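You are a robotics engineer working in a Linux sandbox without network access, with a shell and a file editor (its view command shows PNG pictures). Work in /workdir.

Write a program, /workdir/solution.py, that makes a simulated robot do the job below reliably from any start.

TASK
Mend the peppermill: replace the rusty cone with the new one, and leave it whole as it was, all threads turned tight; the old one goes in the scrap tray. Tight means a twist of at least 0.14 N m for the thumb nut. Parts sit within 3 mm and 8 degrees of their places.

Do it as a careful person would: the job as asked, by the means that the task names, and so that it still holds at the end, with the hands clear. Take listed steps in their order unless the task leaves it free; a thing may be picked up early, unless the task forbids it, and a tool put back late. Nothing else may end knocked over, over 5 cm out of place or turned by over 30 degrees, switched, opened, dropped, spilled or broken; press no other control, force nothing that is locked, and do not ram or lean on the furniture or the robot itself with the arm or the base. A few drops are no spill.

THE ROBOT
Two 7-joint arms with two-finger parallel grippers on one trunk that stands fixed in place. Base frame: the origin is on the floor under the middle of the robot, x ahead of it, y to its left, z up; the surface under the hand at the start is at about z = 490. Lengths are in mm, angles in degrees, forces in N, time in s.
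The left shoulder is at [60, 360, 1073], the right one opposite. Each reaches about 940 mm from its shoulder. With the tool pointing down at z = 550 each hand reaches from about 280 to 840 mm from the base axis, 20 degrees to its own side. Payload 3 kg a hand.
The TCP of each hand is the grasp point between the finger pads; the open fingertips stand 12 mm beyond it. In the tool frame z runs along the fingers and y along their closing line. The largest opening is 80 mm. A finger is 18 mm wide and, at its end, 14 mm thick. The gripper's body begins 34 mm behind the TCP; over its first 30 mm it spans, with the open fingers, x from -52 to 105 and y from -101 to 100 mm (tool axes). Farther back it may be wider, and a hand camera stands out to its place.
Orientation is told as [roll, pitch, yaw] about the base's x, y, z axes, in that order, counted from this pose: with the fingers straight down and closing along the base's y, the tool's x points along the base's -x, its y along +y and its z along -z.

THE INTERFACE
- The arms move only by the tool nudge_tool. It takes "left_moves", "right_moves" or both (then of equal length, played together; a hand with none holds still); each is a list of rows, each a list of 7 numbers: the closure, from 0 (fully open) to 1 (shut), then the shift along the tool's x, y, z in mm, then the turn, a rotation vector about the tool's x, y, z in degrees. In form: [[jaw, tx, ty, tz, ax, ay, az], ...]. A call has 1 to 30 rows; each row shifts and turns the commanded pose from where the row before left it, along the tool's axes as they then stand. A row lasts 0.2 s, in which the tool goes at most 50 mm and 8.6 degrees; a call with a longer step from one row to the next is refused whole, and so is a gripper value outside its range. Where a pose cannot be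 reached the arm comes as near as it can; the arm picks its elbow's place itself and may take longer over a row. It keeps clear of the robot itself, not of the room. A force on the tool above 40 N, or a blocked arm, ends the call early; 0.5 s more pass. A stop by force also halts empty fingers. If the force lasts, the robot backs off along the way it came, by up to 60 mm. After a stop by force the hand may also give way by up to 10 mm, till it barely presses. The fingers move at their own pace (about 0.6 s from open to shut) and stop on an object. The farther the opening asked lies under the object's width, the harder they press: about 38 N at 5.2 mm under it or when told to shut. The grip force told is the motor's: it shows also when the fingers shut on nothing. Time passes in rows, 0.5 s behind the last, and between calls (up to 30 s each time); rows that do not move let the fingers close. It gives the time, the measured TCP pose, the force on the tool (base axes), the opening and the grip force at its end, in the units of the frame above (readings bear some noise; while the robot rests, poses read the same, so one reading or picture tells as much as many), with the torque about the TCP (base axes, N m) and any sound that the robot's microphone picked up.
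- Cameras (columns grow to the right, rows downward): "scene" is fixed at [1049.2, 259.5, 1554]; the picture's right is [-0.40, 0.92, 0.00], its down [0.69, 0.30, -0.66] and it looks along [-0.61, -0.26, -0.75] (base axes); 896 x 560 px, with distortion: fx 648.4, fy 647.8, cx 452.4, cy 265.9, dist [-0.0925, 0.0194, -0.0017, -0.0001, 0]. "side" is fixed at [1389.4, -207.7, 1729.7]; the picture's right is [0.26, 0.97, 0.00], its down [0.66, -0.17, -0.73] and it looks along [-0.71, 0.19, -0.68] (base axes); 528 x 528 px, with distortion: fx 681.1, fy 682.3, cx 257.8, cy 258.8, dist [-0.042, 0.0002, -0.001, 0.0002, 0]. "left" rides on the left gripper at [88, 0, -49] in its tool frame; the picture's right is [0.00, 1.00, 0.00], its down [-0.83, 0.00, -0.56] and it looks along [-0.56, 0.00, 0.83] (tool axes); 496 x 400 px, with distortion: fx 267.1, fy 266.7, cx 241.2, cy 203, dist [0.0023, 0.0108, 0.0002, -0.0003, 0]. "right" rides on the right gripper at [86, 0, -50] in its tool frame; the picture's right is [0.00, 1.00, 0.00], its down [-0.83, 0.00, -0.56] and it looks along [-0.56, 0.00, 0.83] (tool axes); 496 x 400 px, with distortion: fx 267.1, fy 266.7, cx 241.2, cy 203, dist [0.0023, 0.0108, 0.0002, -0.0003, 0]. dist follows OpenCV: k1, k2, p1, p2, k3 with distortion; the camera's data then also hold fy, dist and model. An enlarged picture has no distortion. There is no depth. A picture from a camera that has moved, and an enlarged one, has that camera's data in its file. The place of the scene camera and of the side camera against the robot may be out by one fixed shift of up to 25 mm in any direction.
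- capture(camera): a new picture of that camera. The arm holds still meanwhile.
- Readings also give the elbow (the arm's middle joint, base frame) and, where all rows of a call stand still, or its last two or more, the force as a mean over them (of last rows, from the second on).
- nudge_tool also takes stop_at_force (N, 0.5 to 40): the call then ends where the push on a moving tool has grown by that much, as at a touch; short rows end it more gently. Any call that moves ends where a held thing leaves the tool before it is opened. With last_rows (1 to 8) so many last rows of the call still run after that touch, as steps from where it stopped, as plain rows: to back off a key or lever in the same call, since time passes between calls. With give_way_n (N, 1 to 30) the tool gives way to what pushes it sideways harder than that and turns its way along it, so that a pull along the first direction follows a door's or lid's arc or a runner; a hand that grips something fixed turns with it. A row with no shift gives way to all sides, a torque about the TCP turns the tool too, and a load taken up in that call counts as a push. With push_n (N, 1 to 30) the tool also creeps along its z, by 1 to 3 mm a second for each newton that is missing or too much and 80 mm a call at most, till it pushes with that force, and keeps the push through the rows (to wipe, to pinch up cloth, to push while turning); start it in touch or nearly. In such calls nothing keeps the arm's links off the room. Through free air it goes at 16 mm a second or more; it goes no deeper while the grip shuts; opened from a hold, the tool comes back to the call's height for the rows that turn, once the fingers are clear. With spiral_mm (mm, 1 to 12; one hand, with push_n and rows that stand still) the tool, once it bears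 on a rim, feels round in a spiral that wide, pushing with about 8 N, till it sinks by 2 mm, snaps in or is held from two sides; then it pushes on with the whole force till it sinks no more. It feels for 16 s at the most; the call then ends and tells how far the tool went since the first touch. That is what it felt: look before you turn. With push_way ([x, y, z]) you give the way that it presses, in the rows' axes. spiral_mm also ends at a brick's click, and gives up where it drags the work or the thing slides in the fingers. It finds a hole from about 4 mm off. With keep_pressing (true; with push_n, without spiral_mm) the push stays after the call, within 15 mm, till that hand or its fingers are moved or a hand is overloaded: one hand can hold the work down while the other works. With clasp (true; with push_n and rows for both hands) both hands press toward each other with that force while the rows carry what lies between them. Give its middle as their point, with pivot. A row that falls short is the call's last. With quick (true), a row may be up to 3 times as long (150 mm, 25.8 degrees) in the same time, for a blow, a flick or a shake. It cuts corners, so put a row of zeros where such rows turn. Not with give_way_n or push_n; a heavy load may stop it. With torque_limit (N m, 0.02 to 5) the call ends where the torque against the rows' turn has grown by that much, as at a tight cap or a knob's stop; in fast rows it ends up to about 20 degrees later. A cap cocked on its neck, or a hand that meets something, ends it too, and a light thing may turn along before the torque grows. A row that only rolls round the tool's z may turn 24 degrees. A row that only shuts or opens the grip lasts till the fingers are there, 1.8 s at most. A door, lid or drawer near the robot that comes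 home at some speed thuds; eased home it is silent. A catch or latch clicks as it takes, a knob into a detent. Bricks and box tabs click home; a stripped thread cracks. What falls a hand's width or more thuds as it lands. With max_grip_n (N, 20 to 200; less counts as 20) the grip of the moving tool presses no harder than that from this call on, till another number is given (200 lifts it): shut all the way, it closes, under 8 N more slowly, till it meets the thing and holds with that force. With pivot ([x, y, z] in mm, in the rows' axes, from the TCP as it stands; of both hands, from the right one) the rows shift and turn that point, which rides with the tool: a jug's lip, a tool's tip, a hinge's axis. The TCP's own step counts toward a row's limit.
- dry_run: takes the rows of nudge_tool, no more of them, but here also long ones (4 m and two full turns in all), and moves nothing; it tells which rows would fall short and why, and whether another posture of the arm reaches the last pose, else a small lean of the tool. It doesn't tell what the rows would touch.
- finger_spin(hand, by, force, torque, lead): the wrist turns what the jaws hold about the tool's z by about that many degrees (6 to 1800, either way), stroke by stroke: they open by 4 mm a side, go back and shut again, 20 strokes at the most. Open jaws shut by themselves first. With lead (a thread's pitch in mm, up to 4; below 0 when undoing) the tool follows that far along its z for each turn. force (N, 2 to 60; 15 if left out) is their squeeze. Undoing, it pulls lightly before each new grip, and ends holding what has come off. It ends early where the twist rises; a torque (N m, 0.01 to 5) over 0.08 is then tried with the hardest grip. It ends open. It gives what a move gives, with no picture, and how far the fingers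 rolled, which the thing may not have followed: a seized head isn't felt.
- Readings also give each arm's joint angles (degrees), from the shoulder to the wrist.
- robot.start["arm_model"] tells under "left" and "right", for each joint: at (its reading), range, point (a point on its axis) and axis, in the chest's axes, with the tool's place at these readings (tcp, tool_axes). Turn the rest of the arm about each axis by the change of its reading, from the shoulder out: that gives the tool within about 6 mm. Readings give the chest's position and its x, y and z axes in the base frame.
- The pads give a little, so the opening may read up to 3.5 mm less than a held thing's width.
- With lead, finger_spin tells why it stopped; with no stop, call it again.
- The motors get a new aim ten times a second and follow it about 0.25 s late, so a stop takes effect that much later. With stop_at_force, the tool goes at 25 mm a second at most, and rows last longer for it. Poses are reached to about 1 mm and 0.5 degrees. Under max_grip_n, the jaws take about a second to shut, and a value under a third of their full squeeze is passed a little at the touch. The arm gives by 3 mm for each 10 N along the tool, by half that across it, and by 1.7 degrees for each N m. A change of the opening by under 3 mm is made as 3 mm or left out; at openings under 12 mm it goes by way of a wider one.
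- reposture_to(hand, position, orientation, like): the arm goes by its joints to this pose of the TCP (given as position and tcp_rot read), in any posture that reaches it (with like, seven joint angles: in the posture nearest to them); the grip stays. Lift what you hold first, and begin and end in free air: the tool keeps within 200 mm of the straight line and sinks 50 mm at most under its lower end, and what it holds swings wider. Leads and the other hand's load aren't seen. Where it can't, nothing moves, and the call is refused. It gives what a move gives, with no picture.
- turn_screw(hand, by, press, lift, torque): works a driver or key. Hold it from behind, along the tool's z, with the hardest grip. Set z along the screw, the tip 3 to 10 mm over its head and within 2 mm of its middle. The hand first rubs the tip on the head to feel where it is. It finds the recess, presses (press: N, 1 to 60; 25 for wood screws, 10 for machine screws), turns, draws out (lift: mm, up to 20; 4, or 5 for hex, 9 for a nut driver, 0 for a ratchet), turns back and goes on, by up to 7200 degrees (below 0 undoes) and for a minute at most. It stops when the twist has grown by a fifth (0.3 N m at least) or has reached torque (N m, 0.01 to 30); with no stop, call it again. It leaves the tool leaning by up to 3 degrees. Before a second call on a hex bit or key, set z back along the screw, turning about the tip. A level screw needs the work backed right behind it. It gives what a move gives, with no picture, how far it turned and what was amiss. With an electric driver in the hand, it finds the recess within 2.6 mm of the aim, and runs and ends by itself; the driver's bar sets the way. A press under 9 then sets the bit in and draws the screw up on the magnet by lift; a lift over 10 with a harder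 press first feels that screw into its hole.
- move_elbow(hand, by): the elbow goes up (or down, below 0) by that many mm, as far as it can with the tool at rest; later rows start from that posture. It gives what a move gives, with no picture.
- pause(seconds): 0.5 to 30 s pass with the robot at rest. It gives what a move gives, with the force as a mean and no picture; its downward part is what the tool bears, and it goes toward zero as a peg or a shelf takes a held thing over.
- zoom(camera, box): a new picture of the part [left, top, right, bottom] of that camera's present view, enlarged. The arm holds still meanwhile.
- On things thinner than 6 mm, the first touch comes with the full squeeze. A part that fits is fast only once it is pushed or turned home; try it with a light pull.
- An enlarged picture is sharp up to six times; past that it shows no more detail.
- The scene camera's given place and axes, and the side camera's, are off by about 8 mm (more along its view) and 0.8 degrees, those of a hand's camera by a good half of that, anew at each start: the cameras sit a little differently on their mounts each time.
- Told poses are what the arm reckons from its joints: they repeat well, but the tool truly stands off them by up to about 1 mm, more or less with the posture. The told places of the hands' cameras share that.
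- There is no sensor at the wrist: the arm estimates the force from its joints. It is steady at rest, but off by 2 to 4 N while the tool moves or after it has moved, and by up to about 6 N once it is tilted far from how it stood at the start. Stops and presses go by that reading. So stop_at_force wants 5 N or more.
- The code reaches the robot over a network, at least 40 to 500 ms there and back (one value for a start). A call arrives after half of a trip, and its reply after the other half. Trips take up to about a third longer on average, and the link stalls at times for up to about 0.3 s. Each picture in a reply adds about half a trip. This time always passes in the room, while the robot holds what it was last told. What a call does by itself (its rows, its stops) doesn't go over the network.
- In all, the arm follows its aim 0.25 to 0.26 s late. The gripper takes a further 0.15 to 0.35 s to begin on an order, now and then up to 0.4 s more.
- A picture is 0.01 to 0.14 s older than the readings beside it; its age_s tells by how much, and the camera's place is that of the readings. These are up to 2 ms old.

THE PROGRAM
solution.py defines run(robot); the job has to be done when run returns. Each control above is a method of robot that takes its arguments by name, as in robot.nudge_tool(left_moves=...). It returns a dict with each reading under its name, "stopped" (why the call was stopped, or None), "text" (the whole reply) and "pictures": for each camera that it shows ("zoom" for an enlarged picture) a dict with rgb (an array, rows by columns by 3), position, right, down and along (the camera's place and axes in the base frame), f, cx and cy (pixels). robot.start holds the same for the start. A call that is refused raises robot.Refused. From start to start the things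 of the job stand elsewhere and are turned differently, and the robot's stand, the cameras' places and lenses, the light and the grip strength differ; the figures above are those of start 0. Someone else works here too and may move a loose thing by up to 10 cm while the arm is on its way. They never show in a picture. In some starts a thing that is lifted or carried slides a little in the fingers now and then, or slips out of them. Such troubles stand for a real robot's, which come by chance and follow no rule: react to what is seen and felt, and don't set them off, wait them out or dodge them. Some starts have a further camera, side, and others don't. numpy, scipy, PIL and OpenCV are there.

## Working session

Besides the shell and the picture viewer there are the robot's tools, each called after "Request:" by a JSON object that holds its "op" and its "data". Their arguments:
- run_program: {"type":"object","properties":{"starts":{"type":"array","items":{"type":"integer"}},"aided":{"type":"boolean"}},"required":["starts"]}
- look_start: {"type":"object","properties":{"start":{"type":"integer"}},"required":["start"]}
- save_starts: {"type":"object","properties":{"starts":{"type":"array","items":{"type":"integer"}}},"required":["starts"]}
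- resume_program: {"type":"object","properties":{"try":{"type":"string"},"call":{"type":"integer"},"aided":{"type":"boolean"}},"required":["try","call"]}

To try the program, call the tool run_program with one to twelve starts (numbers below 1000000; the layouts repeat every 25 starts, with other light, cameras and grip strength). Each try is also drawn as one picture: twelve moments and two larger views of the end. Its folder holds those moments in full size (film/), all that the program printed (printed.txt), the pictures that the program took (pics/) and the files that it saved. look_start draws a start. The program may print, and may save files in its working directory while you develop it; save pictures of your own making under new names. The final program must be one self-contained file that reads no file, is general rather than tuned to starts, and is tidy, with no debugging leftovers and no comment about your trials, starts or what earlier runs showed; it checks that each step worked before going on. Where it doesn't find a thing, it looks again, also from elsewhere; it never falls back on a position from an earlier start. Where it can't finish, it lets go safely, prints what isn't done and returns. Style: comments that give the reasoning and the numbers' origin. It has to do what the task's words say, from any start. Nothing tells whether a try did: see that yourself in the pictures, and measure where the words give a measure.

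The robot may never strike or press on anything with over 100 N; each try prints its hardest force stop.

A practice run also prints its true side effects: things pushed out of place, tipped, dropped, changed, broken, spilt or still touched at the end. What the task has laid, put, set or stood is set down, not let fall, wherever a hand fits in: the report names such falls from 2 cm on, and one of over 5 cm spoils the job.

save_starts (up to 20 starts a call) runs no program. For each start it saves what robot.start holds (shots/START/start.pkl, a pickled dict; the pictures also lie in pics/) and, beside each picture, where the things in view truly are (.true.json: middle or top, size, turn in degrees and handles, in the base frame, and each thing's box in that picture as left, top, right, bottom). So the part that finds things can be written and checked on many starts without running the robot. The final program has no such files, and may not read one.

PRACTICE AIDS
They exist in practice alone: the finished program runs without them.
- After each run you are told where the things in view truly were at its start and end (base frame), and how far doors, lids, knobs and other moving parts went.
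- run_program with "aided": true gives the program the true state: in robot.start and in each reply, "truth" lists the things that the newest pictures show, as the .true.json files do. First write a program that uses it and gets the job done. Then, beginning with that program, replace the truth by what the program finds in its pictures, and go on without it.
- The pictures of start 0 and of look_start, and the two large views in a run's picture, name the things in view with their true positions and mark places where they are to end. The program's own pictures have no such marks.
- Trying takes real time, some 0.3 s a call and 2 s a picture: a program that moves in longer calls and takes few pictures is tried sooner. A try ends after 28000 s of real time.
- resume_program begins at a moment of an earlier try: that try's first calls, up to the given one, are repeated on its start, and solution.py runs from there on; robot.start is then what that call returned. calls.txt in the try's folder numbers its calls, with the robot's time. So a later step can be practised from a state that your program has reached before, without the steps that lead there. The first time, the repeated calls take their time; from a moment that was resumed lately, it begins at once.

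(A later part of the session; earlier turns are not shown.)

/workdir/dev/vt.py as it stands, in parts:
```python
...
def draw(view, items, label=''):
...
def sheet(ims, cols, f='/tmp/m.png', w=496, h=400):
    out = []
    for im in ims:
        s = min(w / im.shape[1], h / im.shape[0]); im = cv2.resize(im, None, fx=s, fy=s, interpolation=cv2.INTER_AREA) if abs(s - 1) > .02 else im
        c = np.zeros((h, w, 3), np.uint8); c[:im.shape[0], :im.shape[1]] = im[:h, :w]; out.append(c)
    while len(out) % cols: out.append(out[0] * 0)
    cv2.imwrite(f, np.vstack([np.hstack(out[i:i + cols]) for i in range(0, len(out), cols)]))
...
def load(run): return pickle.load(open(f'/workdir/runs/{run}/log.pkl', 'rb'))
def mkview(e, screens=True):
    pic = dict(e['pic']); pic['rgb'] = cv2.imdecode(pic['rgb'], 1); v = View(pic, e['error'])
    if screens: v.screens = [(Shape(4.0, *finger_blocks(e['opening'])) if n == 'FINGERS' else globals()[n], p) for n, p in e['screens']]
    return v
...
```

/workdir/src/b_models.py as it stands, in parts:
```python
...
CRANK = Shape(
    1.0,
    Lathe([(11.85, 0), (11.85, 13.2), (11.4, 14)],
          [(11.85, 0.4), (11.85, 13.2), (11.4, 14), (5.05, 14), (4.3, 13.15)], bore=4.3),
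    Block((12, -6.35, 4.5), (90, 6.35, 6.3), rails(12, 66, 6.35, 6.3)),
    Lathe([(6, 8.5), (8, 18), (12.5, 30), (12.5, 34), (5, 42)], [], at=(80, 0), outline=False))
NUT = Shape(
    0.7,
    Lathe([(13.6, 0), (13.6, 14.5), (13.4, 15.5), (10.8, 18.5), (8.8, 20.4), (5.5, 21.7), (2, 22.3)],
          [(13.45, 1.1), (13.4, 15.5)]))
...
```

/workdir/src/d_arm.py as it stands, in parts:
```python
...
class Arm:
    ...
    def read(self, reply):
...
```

```bash
cd /workdir; ls runs; ls runs/013_start0; cat runs/013_start0/log.txt | cut -c1-220 | head -150
```

```text
003_start0
004_start0
005_start0
006_start0
007_start0
008_start0
009_start0
009_start3
010_start0
010_start10
010_start16
010_start4
011_start0
011_start10
011_start4
012_start0
012_start3
013_start0
013_start10
013_start8
calls.txt
film
film.png
log.pkl
log.txt
pics
printed.txt
solution.py
1|3  N9  [531.6, 277.3, 1164.9] [0.0, 0.0, 0.0] F [0.4, -0.3, -0.7] Tz -0.01 o 80.1 0.0 
1|3 STEP _ca
2|5  N9  [658.2, 40.2, 1164.6] [0.0, 0.0, -0.1] F [-1.0, -0.1, -0.2] Tz -0.09 o 80.1 0.1 
2|5 RESID [-0.06  0.75  0.3 ] 0.0
4|5 SEE spot_mill MILL 0.72 [709.54 48.36 787.35 y21.0 t0.0] 1.3s
4|5 SEE spot_mill MILL 0.72 [709.54 48.36 787.35 y21.0 t0.0] 1.7s
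5|13  N17  [709.7, 49.3, 1040.1] [-0.2, -0.1, -70.6] F [-0.6, 0.5, -0.7] Tz -0.02 o 80.1 0.0 
5|13 RESID [0.84 0.46 0.25] 0.22
6|13 SEE spot_mill MILL 0.77 [717.66 59.28 786.74 y21.0 t0.0] 1.6s
6|13 SEE spot_mill MILL 0.77 [717.66 59.28 786.74 y21.0 t0.0] 1.0s
6|13 SEE spot_mill MILL 0.53 [2207.15 -2453.44 -3093.54 y20.9 t0.0] 0.5s
7|22  N23  [709.6, 48.8, 1040.3] [0.1, 0.1, 59.6] F [-0.4, -0.1, -1.4] Tz -0.09 o 80.1 0.1 
8|22 SEE spot_mill MILL 0.69 [715.61 38.23 786.39 y21.0 t0.0] 1.1s
8|22 SEE spot_mill MILL 0.18 [830.09 67.12 640.02 y21.2 t0.0] 0.9s
8|22 SEE spot_mill MILL 0.11 [931.10 509.37 125.98 y32.9 t0.0] 0.6s
9|32  N30  [709.8, 49.4, 1040.3] [-0.2, 0.0, -173.1] F [0.7, 0.1, -0.9] Tz -0.1 o 80.1 0.2 
10|34  N6  [709.6, 48.9, 1040.2] [-0.2, 0.1, 159.6] F [-0.9, -0.1, -0.4] Tz -0.11 o 80.1 0.1 
11|34 SEE spot_mill MILL 0.71 [732.35 44.53 786.36 y21.0 t0.0] 1.1s
11|34 SEE spot_mill MILL 0.71 [732.35 44.53 786.36 y21.0 t0.0] 1.0s
12|43  N23  [709.6, 49.0, 1040.0] [0.0, -0.1, -70.8] F [0.8, 0.3, -0.7] Tz -0.16 o 80.1 0.0 
12|43 RESID [0.59 0.27 0.35] 0.1
13|45  N1  [709.7, 49.0, 1040.0] [0.0, -0.1, -70.8] F [0.6, 0.3, -0.8] Tz -0.16 o 19.8 0.1 
14|45 SEE calibrate PADS 0.98 [709.36 49.32 1044.50 y109.2 t180.0] 0.1s
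15|47  N1  [709.7, 49.0, 1040.0] [0.0, -0.1, -70.8] F [0.8, 0.3, -0.7] Tz -0.16 o 39.8 0.1 
16|47 SEE calibrate PADS 0.94 [709.26 49.10 1044.41 y109.2 t179.9] 0.1s
16|47 CAL [-0.11  7.94  8.47] [-0.07  0.03  0.01] [721.51 48.37 784.24 y21.0 t0.0]
16|47 STEP take_stock
17|47 SEE see_mill MILL 0.78 [721.26 48.28 784.18 y21.0 t0.0] 0.1s
17|47 SEE see_yaw BRIDGE 0.65 [721.08 48.04 902.62 y110.7 t1.2] 0.1s
17|47 SEE see_yaw CRANK 0.39 [721.39 47.98 926.22 y108.4 t1.9] 0.6s
18|54  N17  [491.1, 88.7, 1163.8] [-0.2, 0.1, 0.2] F [-0.6, -0.9, -0.7] Tz -0.12 o 39.8 0.0 
20|58  N14  [690.1, -79.4, 1054.5] [-0.2, 0.0, -34.7] F [-0.5, 1.0, -0.9] Tz -0.08 o 39.8 0.1 
22|58 SEE see_close TRAY 0.60 [679.83 -124.41 784.05 y91.2 t0.6] 0.4s
23|70  N13  [721.4, 198.0, 1054.9] [0.1, -0.2, -14.1] F [0.5, -1.5, -1.2] Tz -0.1 o 39.8 0.0 
23|70 RESID [-0.21 -0.24 -0.72] 0.22
25|70 SEE see_close CONE 0.00 [757.85 108.30 784.18 y-0.0 t0.0] 0.0s
26|70 SEE see_close CONE 0.54 [745.31 118.25 801.17 y139.5 t102.5] 0.3s
26|70 STEP unscrew
27|111  N30  [721.3, 48.1, 1023.2] [-0.3, -0.2, 139.7] F [0.1, 0.9, -1.0] Tz 0.01 o 39.8 0.1 
28|113  N2  [721.5, 48.1, 1023.6] [-0.3, -0.2, 139.7] F [-0.1, 0.9, -0.9] Tz 0.01 o 39.8 0.1 
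29|113 SEE see_mill MILL 0.81 [721.50 48.44 784.22 y111.0 t0.0] 0.3s
30|115  N4  [721.7, 48.2, 983.3] [-0.1, 0.2, 139.7] F [0.5, 0.6, -0.2] Tz -0.02 o 39.8 0.1 
31|117  N7 {'stop_at_force': 7.0} [721.5, 48.1, 953.7] [-0.1, 0.2, 139.7] F [0.9, -0.2, -0.9] Tz 0.03 o 39.8 0.1 
32|118  N1  [721.6, 48.3, 953.9] [-0.1, 0.2, 139.7] F [0.7, -0.2, -1.0] Tz 0.03 o 39.8 0.1 
33|118 SEE see_mill MILL 0.80 [721.73 48.32 783.99 y110.9 t0.0] 0.2s
33|118 SEE see_rise NUT 0.75 [721.84 48.17 940.07 y110.9 t0.4] 0.3s
34|121  N4  [721.6, 48.3, 953.8] [-0.1, 0.2, 139.7] F [0.7, -0.2, -0.9] Tz 0.03 o 39.8 0.2 
35|123  N1  [722.3, 48.2, 954.1] [-0.1, 0.1, 139.6] F [-0.6, -0.9, -0.7] Tz -0.02 o 26.3 37.1 
36|129  N14 {'push_n': 4.0, 'push_way': [0, 0, 1], 'torque_limit': 0.45} [721.9, 47.9, 955.0] [0.0, -0.2, 79.7] F [-2.3, -0.2, 5.3] Tz -0.12 o 26.0 37.9 
37|131  N1  [721.9, 48.0, 955.0] [0.0, -0.1, 79.6] F [0.2, -0.6, -0.8] Tz -0.14 o 40.0 0.0 
38|134  N14  [721.6, 48.7, 951.0] [-0.1, -0.1, 139.6] F [0.2, -0.5, -0.7] Tz -0.13 o 40.0 0.1 
39|136  N4  [722.1, 48.5, 951.1] [-0.1, -0.1, 139.9] F [-0.5, 0.2, -0.7] Tz -0.14 o 40.0 0.1 
39|136 RESID [ 0.17 -0.38  3.51] 0.14
40|136 SEE see_mill MILL 0.80 [722.19 48.92 783.96 y110.9 t0.0] 0.1s
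40|136 SEE see_rise NUT 0.64 [722.33 48.74 941.13 y110.9 t0.4] 0.3s
41|139  N4  [721.8, 49.5, 954.0] [0.1, 0.3, 139.9] F [0.4, -0.4, -0.3] Tz -0.19 o 40.0 0.1 
41|139 RESID [-0.67 -0.19  0.63] 0.32
42|140  N1  [721.5, 49.3, 954.0] [0.2, 0.3, 139.9] F [-0.6, -0.6, -0.8] Tz -0.18 o 26.5 38.0 
43|145  N14 {'push_n': 4.0, 'push_way': [0, 0, -1], 'torque_limit': 0.45} [721.3, 49.1, 955.2] [-0.1, 0.2, 80.0] F [-0.7, 0.7, -3.9] Tz -0.08 o 26.5 37.8 
44|147  N1  [721.3, 49.1, 955.3] [-0.2, 0.2, 79.9] F [0.1, -0.1, -1.0] Tz -0.13 o 40.3 0.0 
45|151  N14  [722.0, 49.4, 957.6] [0.2, 0.4, 139.2] F [-0.3, 0.8, -1.1] Tz -0.17 o 40.3 0.1 
46|153  N4  [722.5, 48.9, 958.0] [0.0, -0.1, 139.6] F [-0.4, -0.5, -1.5] Tz -0.15 o 40.3 0.1 
46|153 RESID [ 0.25 -0.19 -2.33] 0.1
47|153 SEE see_mill MILL 0.81 [721.43 48.45 783.98 y112.9 t0.0] 0.4s
47|153 SEE see_rise NUT 0.64 [721.57 48.25 942.21 y112.9 t0.3] 0.6s
48|156  N4  [722.4, 48.9, 958.0] [0.0, -0.1, 139.6] F [-0.1, -0.7, -1.3] Tz -0.15 o 40.3 0.1 
48|156 RESID [ 0.45 -0.96 -2.29] 0.1
49|157  N1  [721.7, 48.2, 957.9] [0.0, -0.1, 139.5] F [-0.7, -2.7, -0.9] Tz -0.14 o 26.0 38.2 
50|162  N14 {'push_n': 4.0, 'push_way': [0, 0, -1], 'torque_limit': 0.45} [721.7, 48.1, 959.0] [0.0, 0.1, 80.0] F [-3.6, -0.4, -3.9] Tz -0.11 o 26.0 37.8 
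51|164  N1  [721.7, 48.1, 959.1] [0.0, 0.1, 80.2] F [-0.6, -0.4, -0.4] Tz -0.16 o 40.0 0.0 
52|167  N14  [722.3, 49.1, 959.5] [-0.1, -0.1, 139.0] F [-0.2, 0.8, -1.2] Tz -0.12 o 40.0 0.1 
53|169  N4  [721.7, 49.7, 958.0] [0.0, -0.1, 139.4] F [-0.1, -0.1, -0.7] Tz 0.02 o 40.0 0.1 
53|169 RESID [-0.6  -1.12 -1.25] 0.1
54|169 SEE see_mill MILL 0.81 [721.69 48.74 784.20 y112.9 t0.0] 0.1s
54|169 SEE see_rise NUT 0.62 [721.83 48.52 943.53 y112.8 t0.3] 0.2s
55|172  N4  [721.7, 49.7, 957.9] [0.0, -0.1, 139.4] F [-0.3, -0.3, -0.3] Tz 0.01 o 40.0 0.1 
55|172 RESID [-0.62 -0.74 -0.87] 0.1
56|173  N1  [721.7, 48.4, 958.1] [0.1, -0.1, 139.4] F [-0.3, -0.5, -0.9] Tz -0.06 o 26.0 37.7 
57|178  N14 {'push_n': 4.0, 'push_way': [0, 0, -1], 'torque_limit': 0.45} [722.0, 48.5, 958.9] [0.1, 0.1, 80.0] F [0.1, -3.6, -4.6] Tz -0.19 o 26.0 37.8 
58|180  N1  [722.0, 48.5, 959.0] [0.0, 0.1, 80.2] F [-0.9, -0.6, -0.2] Tz -0.19 o 40.0 0.1 
59|184  N14  [722.5, 49.0, 959.8] [-0.1, -0.1, 139.3] F [-0.8, 0.7, -0.9] Tz -0.07 o 40.0 0.0 
60|185  N4  [722.4, 49.0, 959.7] [-0.1, -0.2, 139.8] F [0.4, -0.2, -1.0] Tz -0.06 o 40.0 0.0 
60|185 RESID [ 0.37 -0.66 -1.63] 0.22
61|185 SEE see_mill MILL 0.83 [722.10 48.89 784.02 y112.8 t0.0] 0.2s
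61|185 SEE see_rise NUT 0.60 [722.24 48.71 944.23 y112.8 t0.3] 0.5s
62|188  N4  [722.5, 49.3, 958.6] [-0.1, -0.2, 139.8] F [-0.7, 0.0, -0.5] Tz -0.02 o 40.0 0.0 
62|188 RESID [ 0.04 -0.57 -0.87] 0.22
63|190  N1  [722.2, 48.9, 958.6] [0.0, -0.2, 139.7] F [-2.2, -0.4, -0.2] Tz -0.02 o 26.5 38.0 
64|195  N14 {'push_n': 4.0, 'push_way': [0, 0, -1], 'torque_limit': 0.45} [722.2, 49.1, 959.8] [0.0, -0.1, 79.7] F [-1.6, -0.4, -3.4] Tz -0.08 o 26.5 37.9 
65|196  N1  [722.3, 49.1, 960.2] [0.0, -0.1, 79.5] F [-1.8, 0.7, -1.3] Tz -0.13 o 40.3 0.1 
66|200  N14  [721.8, 49.1, 960.2] [-0.2, 0.0, 139.0] F [-0.2, -0.2, -0.7] Tz -0.06 o 40.3 0.1 
67|202  N4  [721.7, 49.2, 959.0] [-0.2, 0.0, 139.6] F [0.0, -0.2, -0.4] Tz -0.04 o 40.3 0.0 
68|202 SEE see_mill MILL 0.81 [722.25 49.58 784.00 y112.9 t0.0] 0.1s
68|202 SEE see_rise NUT 0.57 [722.41 49.40 945.28 y112.9 t0.2] 0.2s
69|204  N4  [722.8, 49.5, 959.1] [-0.2, 0.0, 139.6] F [-0.2, 0.4, -0.4] Tz -0.04 o 40.3 0.1 
70|206  N1  [722.4, 49.2, 959.1] [-0.2, 0.0, 139.5] F [-1.4, -1.2, -0.4] Tz -0.07 o 26.0 38.2 
71|210  N14 {'push_n': 4.0, 'push_way': [0, 0, -1], 'torque_limit': 0.45} [722.2, 49.5, 960.1] [-0.1, 0.0, 80.0] F [0.4, -0.4, -2.8] Tz -0.13 o 26.0 38.0 
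72|212  N1  [722.4, 49.4, 961.3] [-0.1, 0.0, 79.8] F [-0.9, 1.0, -1.0] Tz -0.12 o 40.0 0.1 
73|216  N14  [722.5, 50.5, 960.3] [0.1, 0.2, 139.3] F [-0.6, -0.9, -1.2] Tz -0.11 o 40.0 0.0 
74|217  N4  [722.1, 49.8, 960.5] [0.1, 0.1, 139.8] F [0.1, -0.6, -0.9] Tz -0.17 o 40.0 0.1 
74|217 RESID [-0.26 -0.07 -0.68] 0.14
75|217 SEE see_mill MILL 0.82 [722.62 49.99 784.03 y112.8 t0.0] 0.2s
75|217 SEE see_rise NUT 0.55 [722.76 49.81 946.37 y112.8 t0.2] 0.3s
76|220  N4  [722.1, 49.8, 960.5] [0.1, 0.1, 139.8] F [-0.1, -0.6, -1.0] Tz -0.17 o 40.0 0.0 
76|220 RESID [-0.28  0.48 -0.63] 0.14
77|222  N1  [722.6, 49.5, 960.6] [0.1, 0.1, 139.7] F [-2.0, -2.0, -1.3] Tz -0.21 o 26.0 38.4 
78|226  N14 {'push_n': 4.0, 'push_way': [0, 0, -1], 'torque_limit': 0.45} [722.6, 50.4, 962.6] [0.0, 0.0, 79.7] F [0.5, -0.7, -2.2] Tz -0.11 o 26.0 37.6 
79|228  N1  [722.6, 50.4, 962.6] [0.0, 0.0, 79.7] F [-0.6, 0.4, -1.5] Tz -0.14 o 40.0 0.2 
80|232  N14  [722.3, 50.2, 962.8] [-0.1, 0.0, 139.7] F [-0.1, -0.4, -0.7] Tz -0.07 o 40.0 0.1 
81|233  N4  [722.3, 49.9, 960.9] [0.0, 0.0, 140.2] F [0.7, -0.2, -1.1] Tz 0.01 o 40.0 0.1 
82|233 SEE see_mill MILL 0.81 [722.75 50.36 783.91 y112.8 t0.0] 0.2s
82|233 SEE see_rise NUT 0.55 [722.95 50.39 947.28 y112.8 t0.2] 0.3s
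83|236  N4  [722.3, 49.9, 961.0] [0.0, 0.0, 140.2] F [0.5, -0.4, -1.1] Tz 0.01 o 40.0 0.0 
84|238  N1  [722.3, 50.0, 960.9] [0.0, 0.0, 140.2] F [0.6, -0.5, -1.1] Tz 0.01 o 26.5 38.1 
85|244  N14 {'push_n': 4.0, 'push_way': [0, 0, -1], 'torque_limit': 0.45} [722.5, 50.7, 980.0] [0.1, 0.3, 80.1] F [0.1, -0.4, -1.0] Tz -0.13 o 26.3 38.1 
86|246  N4  [722.7, 50.4, 983.5] [0.0, -0.4, 80.1] F [0.0, -0.4, -1.2] Tz -0.14 o 26.3 38.1 
86|246 STEP park thumb nut
87|246 SEE tight NUT 0.82 [722.84 50.38 969.51 y52.7 t1.0]
87|246 SEE see_hold NUT 0.82 [722.83 50.51 969.44 y52.7 t1.1] 0.2s
87|246 HOLD thumb nut [ 0.11  0.37  0.12 27.41  0.   -0.  ] -> [ 0.22 -0.15  0.49 27.41 -0.56 -0.07]
88|252  N22  [545.5, 48.4, 796.1] [0.1, 0.5, -10.1] F [-0.2, -1.1, -1.6] Tz 0.0 o 26.3 38.1 
89|255  N11 {'stop_at_force': 6.0} [545.5, 48.7, 784.1] [0.1, 0.5, -10.3] F [0.1, 1.0, 0.8] Tz 0.14 o 26.3 37.9 ['stopped in row 9 (left hand): TOUCH']
89|255 CONTACT 0.20
90|256  N1  [545.5, 48.6, 784.1] [0.1, 0.5, -10.3] F [0.2, 0.9, 0.7] Tz 0.14 o 40.3 0.0 
91|258  N5  [546.3, 48.6, 839.2] [0.1, 0.5, -10.3] F [-1.0, 0.0, -1.1] Tz -0.26 o 40.3 0.1 
91|258 RESID [-0.74  0.34 -0.11] 0.18
91|258 STEP park crank
91|258 Traceback (most recent call last):
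  File "solution.py", line 1364, in run
    try: fn(Spy(robot))
         ~~^^^^^^^^^^^^
  File "solution.py", line 1393, in probe
    b = Mender(robot); b.mend(); A = b.arm
                       ~~~~~~^^
  File "solution.py", line 1300, in mend
    self.insist(self.park, part)
    ~~~~~~~~~~~^^^^^^^^^^^^^^^^^
  File "solution.py", line 1381, in _in
    say('STEP', step.__name__, *[x.name for x in a]); return _insist(s, step, *a)
                                                             ~~~~~~~^^^^^^^^^^^^^
  File "solution.py", line 949, in insist
    return step(*arguments)
  File "solution.py", line 1120, in park
    self.take(part)
    ~~~~~~~~~^^^^^^
  File "solution.py", line 1059, in take
    (self.take_off if part in self.stack else self.pick_up)(part)
    ~~~~~~~~~~~~~~~~~~~~~~~~~~~~~~~~~~~~~~~~~~~~~~~~~~~~~~~^^^^^^
  File "solution.py", line 1019, in take_off
    raise Failure(f'the {part.name} is out of reach')
```

View /workdir/start0/pics/000_scene.png

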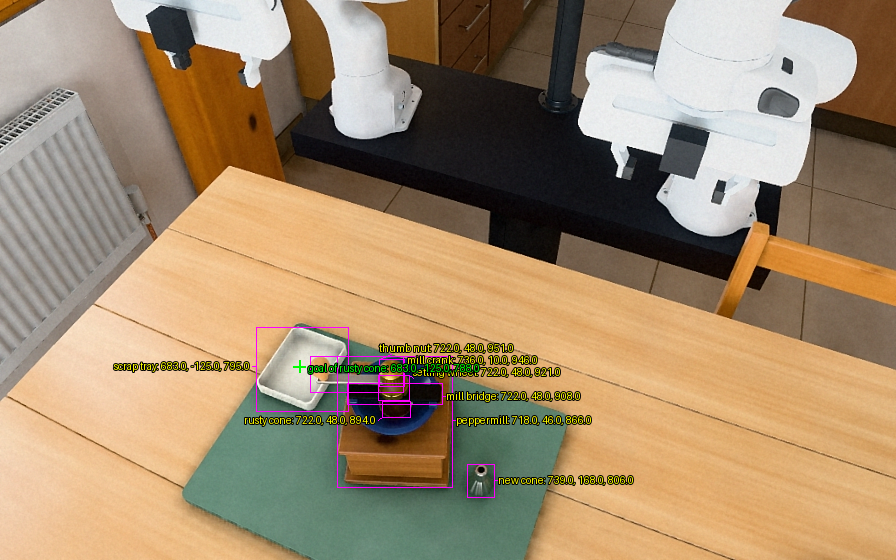

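```bash
cd /workdir; cat > /tmp/a.py <<'E'
exec(open('/workdir/dev/vt.py').read())
ims=[]
for run in ('013_start0','013_start8','013_start10'):
    L=load(run)
    for e in L:
        if e['tag']=='see_yaw' and e['shape']=='CRANK':
            v=mkview(e); ims.append(draw(v,[(CRANK,e['pose'])],run+' %.2f'%e['share'])); break
    k=[e for e in L if e['tag']=='see_mill'][1]
    v=mkview(k); ims.append(v.rgb[:,:,::-1].copy())
    k=[e for e in L if e['tag']=='see_rise'][-1]
    v=mkview(k); ims.append(draw(v,[(NUT,k['pose'])],'%.2f'%k['share']))
sheet(ims,3)
E
python3 /tmp/a.py
```

```text
(no output)
```

View /tmp/m.png

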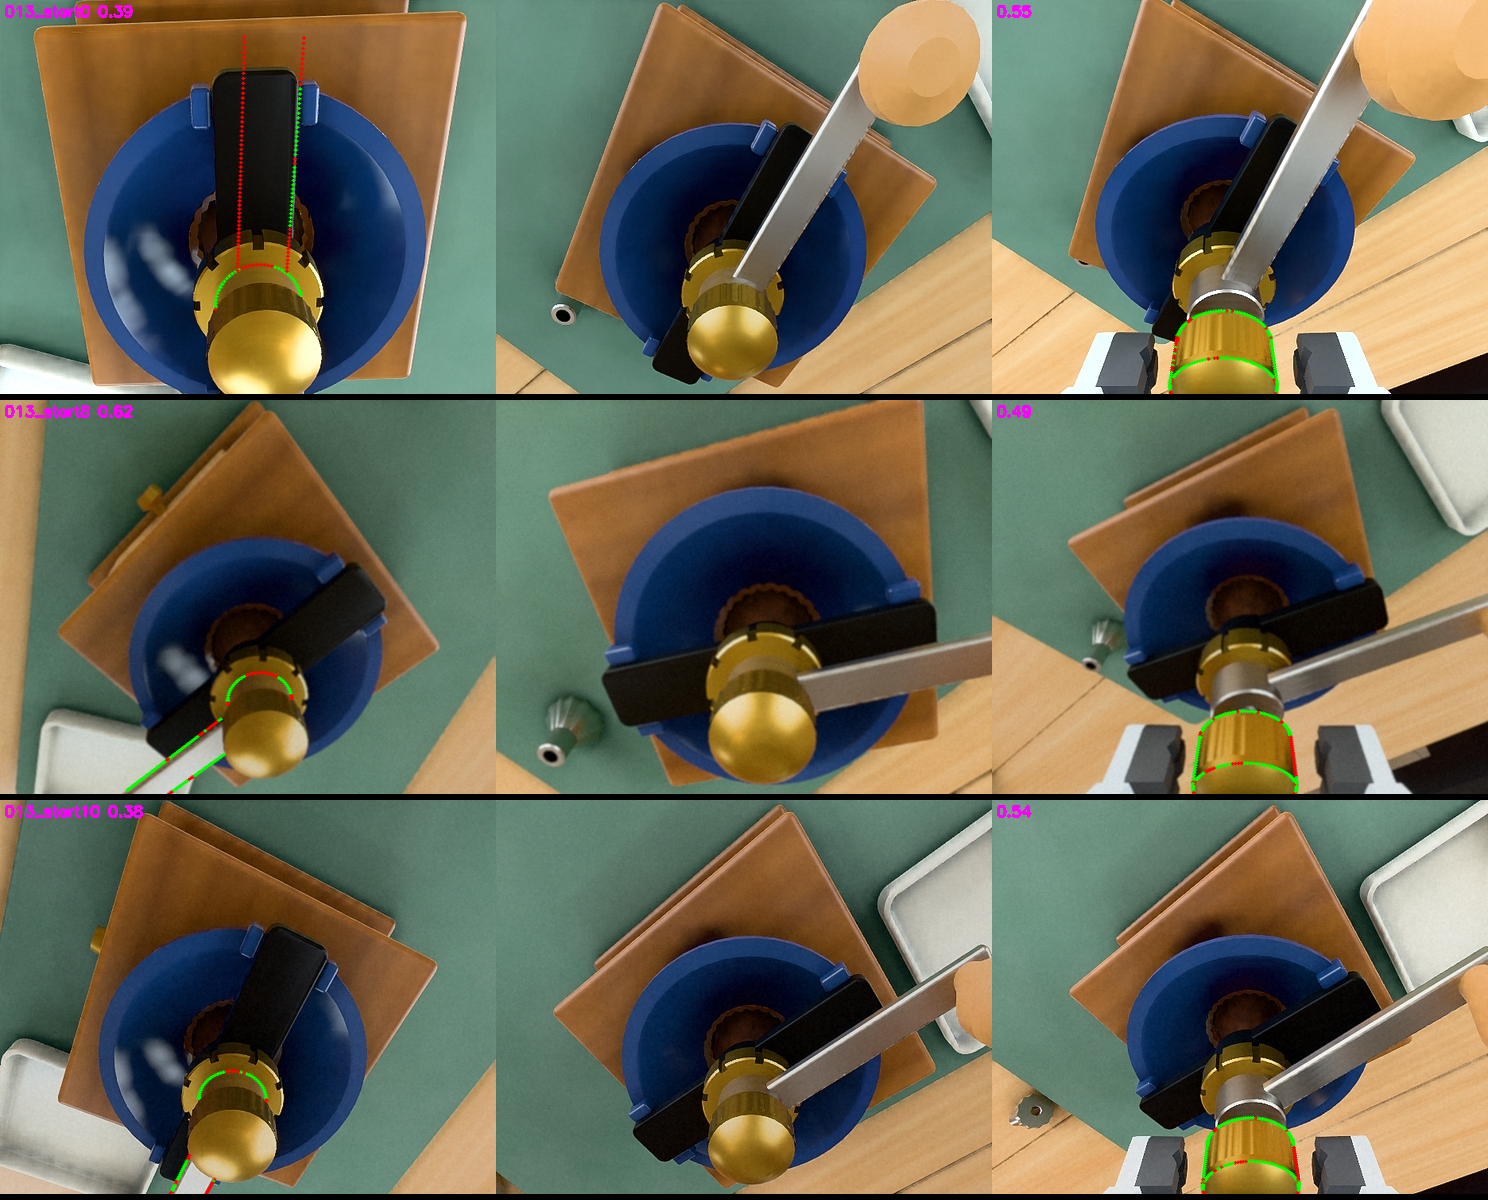

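```bash
cd /workdir; grep -n "finger_spin" dev/*.py | cut -c1-260; grep -l finger_spin runs/*/calls.txt; grep -n -A6 "finger_spin\|spin" runs/00[5-9]_start0/printed.txt | cut -c1-400 | head -40
```

```text
dev/e2.py:13:        r = L.take(robot.finger_spin(hand='left', by=-360, force=20, torque=1.0, lead=-1.5)); brief(L, 'spin')
dev/e3.py:4:    r = L.take(robot.finger_spin(hand='left', by=-720, force=20, torque=1.0, lead=-1.25)); brief(L, 'spin')
runs/004_start0/calls.txt
runs/005_start0/calls.txt
runs/005_start0/printed.txt:1:spin t 298.6 p [719.9  49.3 962.9] rot [-1.0, 0.9, 1.5] F [ 0.1  0.4 -1. ] T [ 0.02  0.07 -0.08] open 41.3 grip 0.0 stopped None ['fingers rolled: -720.0', 'strokes: 5']
runs/005_start0/printed.txt-2-real 47.008689403533936
runs/005_start0/printed.txt-3-    T peppermill [716.0, 47.0, 866.0] -57.0 0 [784.0, 948.0]
runs/005_start0/printed.txt-4-    T new cone [739.0, 168.0, 806.0] -175.0 0 [784.0, 828.0]
runs/005_start0/printed.txt-5-    T mill bridge [720.0, 49.0, 908.0] -58.0 0 [902.0, 915.0]
runs/005_start0/printed.txt-6-    T setting wheel [720.0, 50.0, 921.0] -56.0 0 [916.0, 926.0]
runs/005_start0/printed.txt-7-    T mill crank [760.0, 41.0, 944.0] -12.0 4 [920.0, 969.0]
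```

```bash
cd /workdir; grep -v RESID runs/013_start8/log.txt | awk -F'|' '$1>=30' | grep "push_n\|see_rise\|o 2[0-9]\." | cut -c1-200 | head -40
```

```text
36|146 SEE see_rise NUT 0.64 [770.48 11.15 940.70 y63.4 t0.6] 0.4s
38|149  N1  [771.0, 11.8, 954.3] [0.0, 0.1, 138.7] F [2.6, 0.1, 1.3] Tz 0.02 o 26.1 32.5 
39|154  N14 {'push_n': 4.0, 'push_way': [0, 0, 1], 'torque_limit': 0.45} [770.9, 12.1, 955.0] [-0.2, 0.0, 79.2] F [5.0, -0.1, 2.5] Tz -0.1 o 26.3 33.1 
43|161 SEE see_rise NUT 0.63 [770.46 11.31 941.73 y61.9 t0.6] 0.4s
45|164  N1  [770.8, 11.5, 954.0] [-0.1, 0.0, 138.6] F [3.4, 2.1, 0.1] Tz -0.03 o 26.1 33.4 
46|169  N14 {'push_n': 4.0, 'push_way': [0, 0, -1], 'torque_limit': 0.45} [770.5, 11.2, 954.8] [0.1, 0.0, 78.9] F [-2.4, 2.3, -4.8] Tz -0.06 o 26.1 32.5 
50|176 SEE see_rise NUT 0.65 [769.72 10.70 942.67 y62.5 t0.6] 0.2s
52|179  N1  [769.8, 11.4, 958.2] [0.2, -0.1, 138.8] F [1.8, 1.4, 1.9] Tz 0.05 o 26.5 33.5 
53|184  N14 {'push_n': 4.0, 'push_way': [0, 0, -1], 'torque_limit': 0.45} [769.5, 11.4, 959.4] [0.0, -0.1, 78.9] F [-1.6, 1.6, -2.8] Tz -0.11 o 26.5 32.5 
57|191 SEE see_rise NUT 0.62 [768.63 10.47 943.74 y63.5 t0.6] 0.2s
59|194  N1  [768.9, 11.0, 958.4] [0.1, 0.0, 138.7] F [1.5, 2.2, 0.6] Tz -0.03 o 26.1 32.8 
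60|199  N14 {'push_n': 4.0, 'push_way': [0, 0, -1], 'torque_limit': 0.45} [768.7, 10.0, 959.8] [0.0, 0.2, 78.9] F [0.1, -1.8, -5.1] Tz -0.08 o 26.1 32.9 
64|205 SEE see_rise NUT 0.57 [768.01 9.20 944.66 y70.8 t0.6] 0.3s
66|209  N1  [767.9, 9.9, 957.2] [0.0, -0.1, 139.0] F [1.4, 1.3, 1.9] Tz -0.02 o 26.3 33.0 
67|213  N14 {'push_n': 4.0, 'push_way': [0, 0, -1], 'torque_limit': 0.45} [768.5, 10.0, 958.6] [0.2, -0.2, 79.3] F [0.1, 4.5, -2.4] Tz -0.09 o 26.3 33.1 
71|220 SEE see_rise NUT 0.56 [767.85 8.91 945.57 y70.8 t0.6] 0.2s
73|223  N1  [768.2, 9.2, 959.7] [-0.2, 0.4, 138.1] F [5.3, 1.7, 0.9] Tz -0.16 o 26.5 32.7 
74|228  N14 {'push_n': 4.0, 'push_way': [0, 0, -1], 'torque_limit': 0.45} [767.3, 8.8, 960.8] [0.0, -0.1, 78.3] F [-0.3, -1.0, -1.7] Tz -0.06 o 26.5 33.2 
78|234 SEE see_rise NUT 0.50 [766.94 8.39 946.69 y71.5 t0.5] 0.2s
80|237  N1  [767.6, 8.6, 961.7] [0.1, 0.1, 138.7] F [1.9, 0.2, 1.7] Tz 0.0 o 26.1 32.8 
81|241  N14 {'push_n': 4.0, 'push_way': [0, 0, -1], 'torque_limit': 0.45} [767.8, 8.6, 964.3] [-0.3, 0.0, 78.7] F [0.0, 1.8, 0.3] Tz -0.15 o 26.1 32.8 
85|248 SEE see_rise NUT 0.42 [766.80 8.62 947.48 y71.6 t0.4] 0.5s
88|251 SEE see_rise NUT 0.44 [766.96 8.78 947.47 y71.6 t0.4] 0.2s
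91|254 SEE see_rise NUT 0.45 [766.95 8.92 947.44 y71.6 t0.4] 0.3s
94|256 SEE see_rise NUT 0.45 [766.96 8.80 947.46 y71.6 t0.4] 0.2s
96|260  N1  [766.8, 9.1, 960.5] [0.1, 0.0, 138.7] F [1.3, 3.2, 0.4] Tz 0.0 o 26.3 33.3 
97|264  N14 {'push_n': 4.0, 'push_way': [0, 0, 1], 'torque_limit': 0.45} [766.9, 9.9, 960.9] [-0.2, -0.2, 79.0] F [3.1, 1.1, 3.3] Tz -0.03 o 26.3 33.0 
101|270 SEE see_rise NUT 0.49 [766.73 8.46 947.81 y71.6 t0.8] 0.2s
103|274  N1  [767.1, 8.4, 959.5] [0.3, 0.0, 138.2] F [2.6, 1.3, 1.0] Tz -0.07 o 26.5 33.3 
104|278  N14 {'push_n': 4.0, 'push_way': [0, 0, -1], 'torque_limit': 0.45} [768.0, 8.2, 993.0] [0.3, 0.3, 78.4] F [0.8, 1.6, -0.6] Tz -0.09 o 26.5 32.6 
105|279  N4  [765.9, 8.8, 984.6] [-0.1, 0.0, 78.2] F [0.8, 1.5, -1.4] Tz -0.06 o 26.5 33.0 
```

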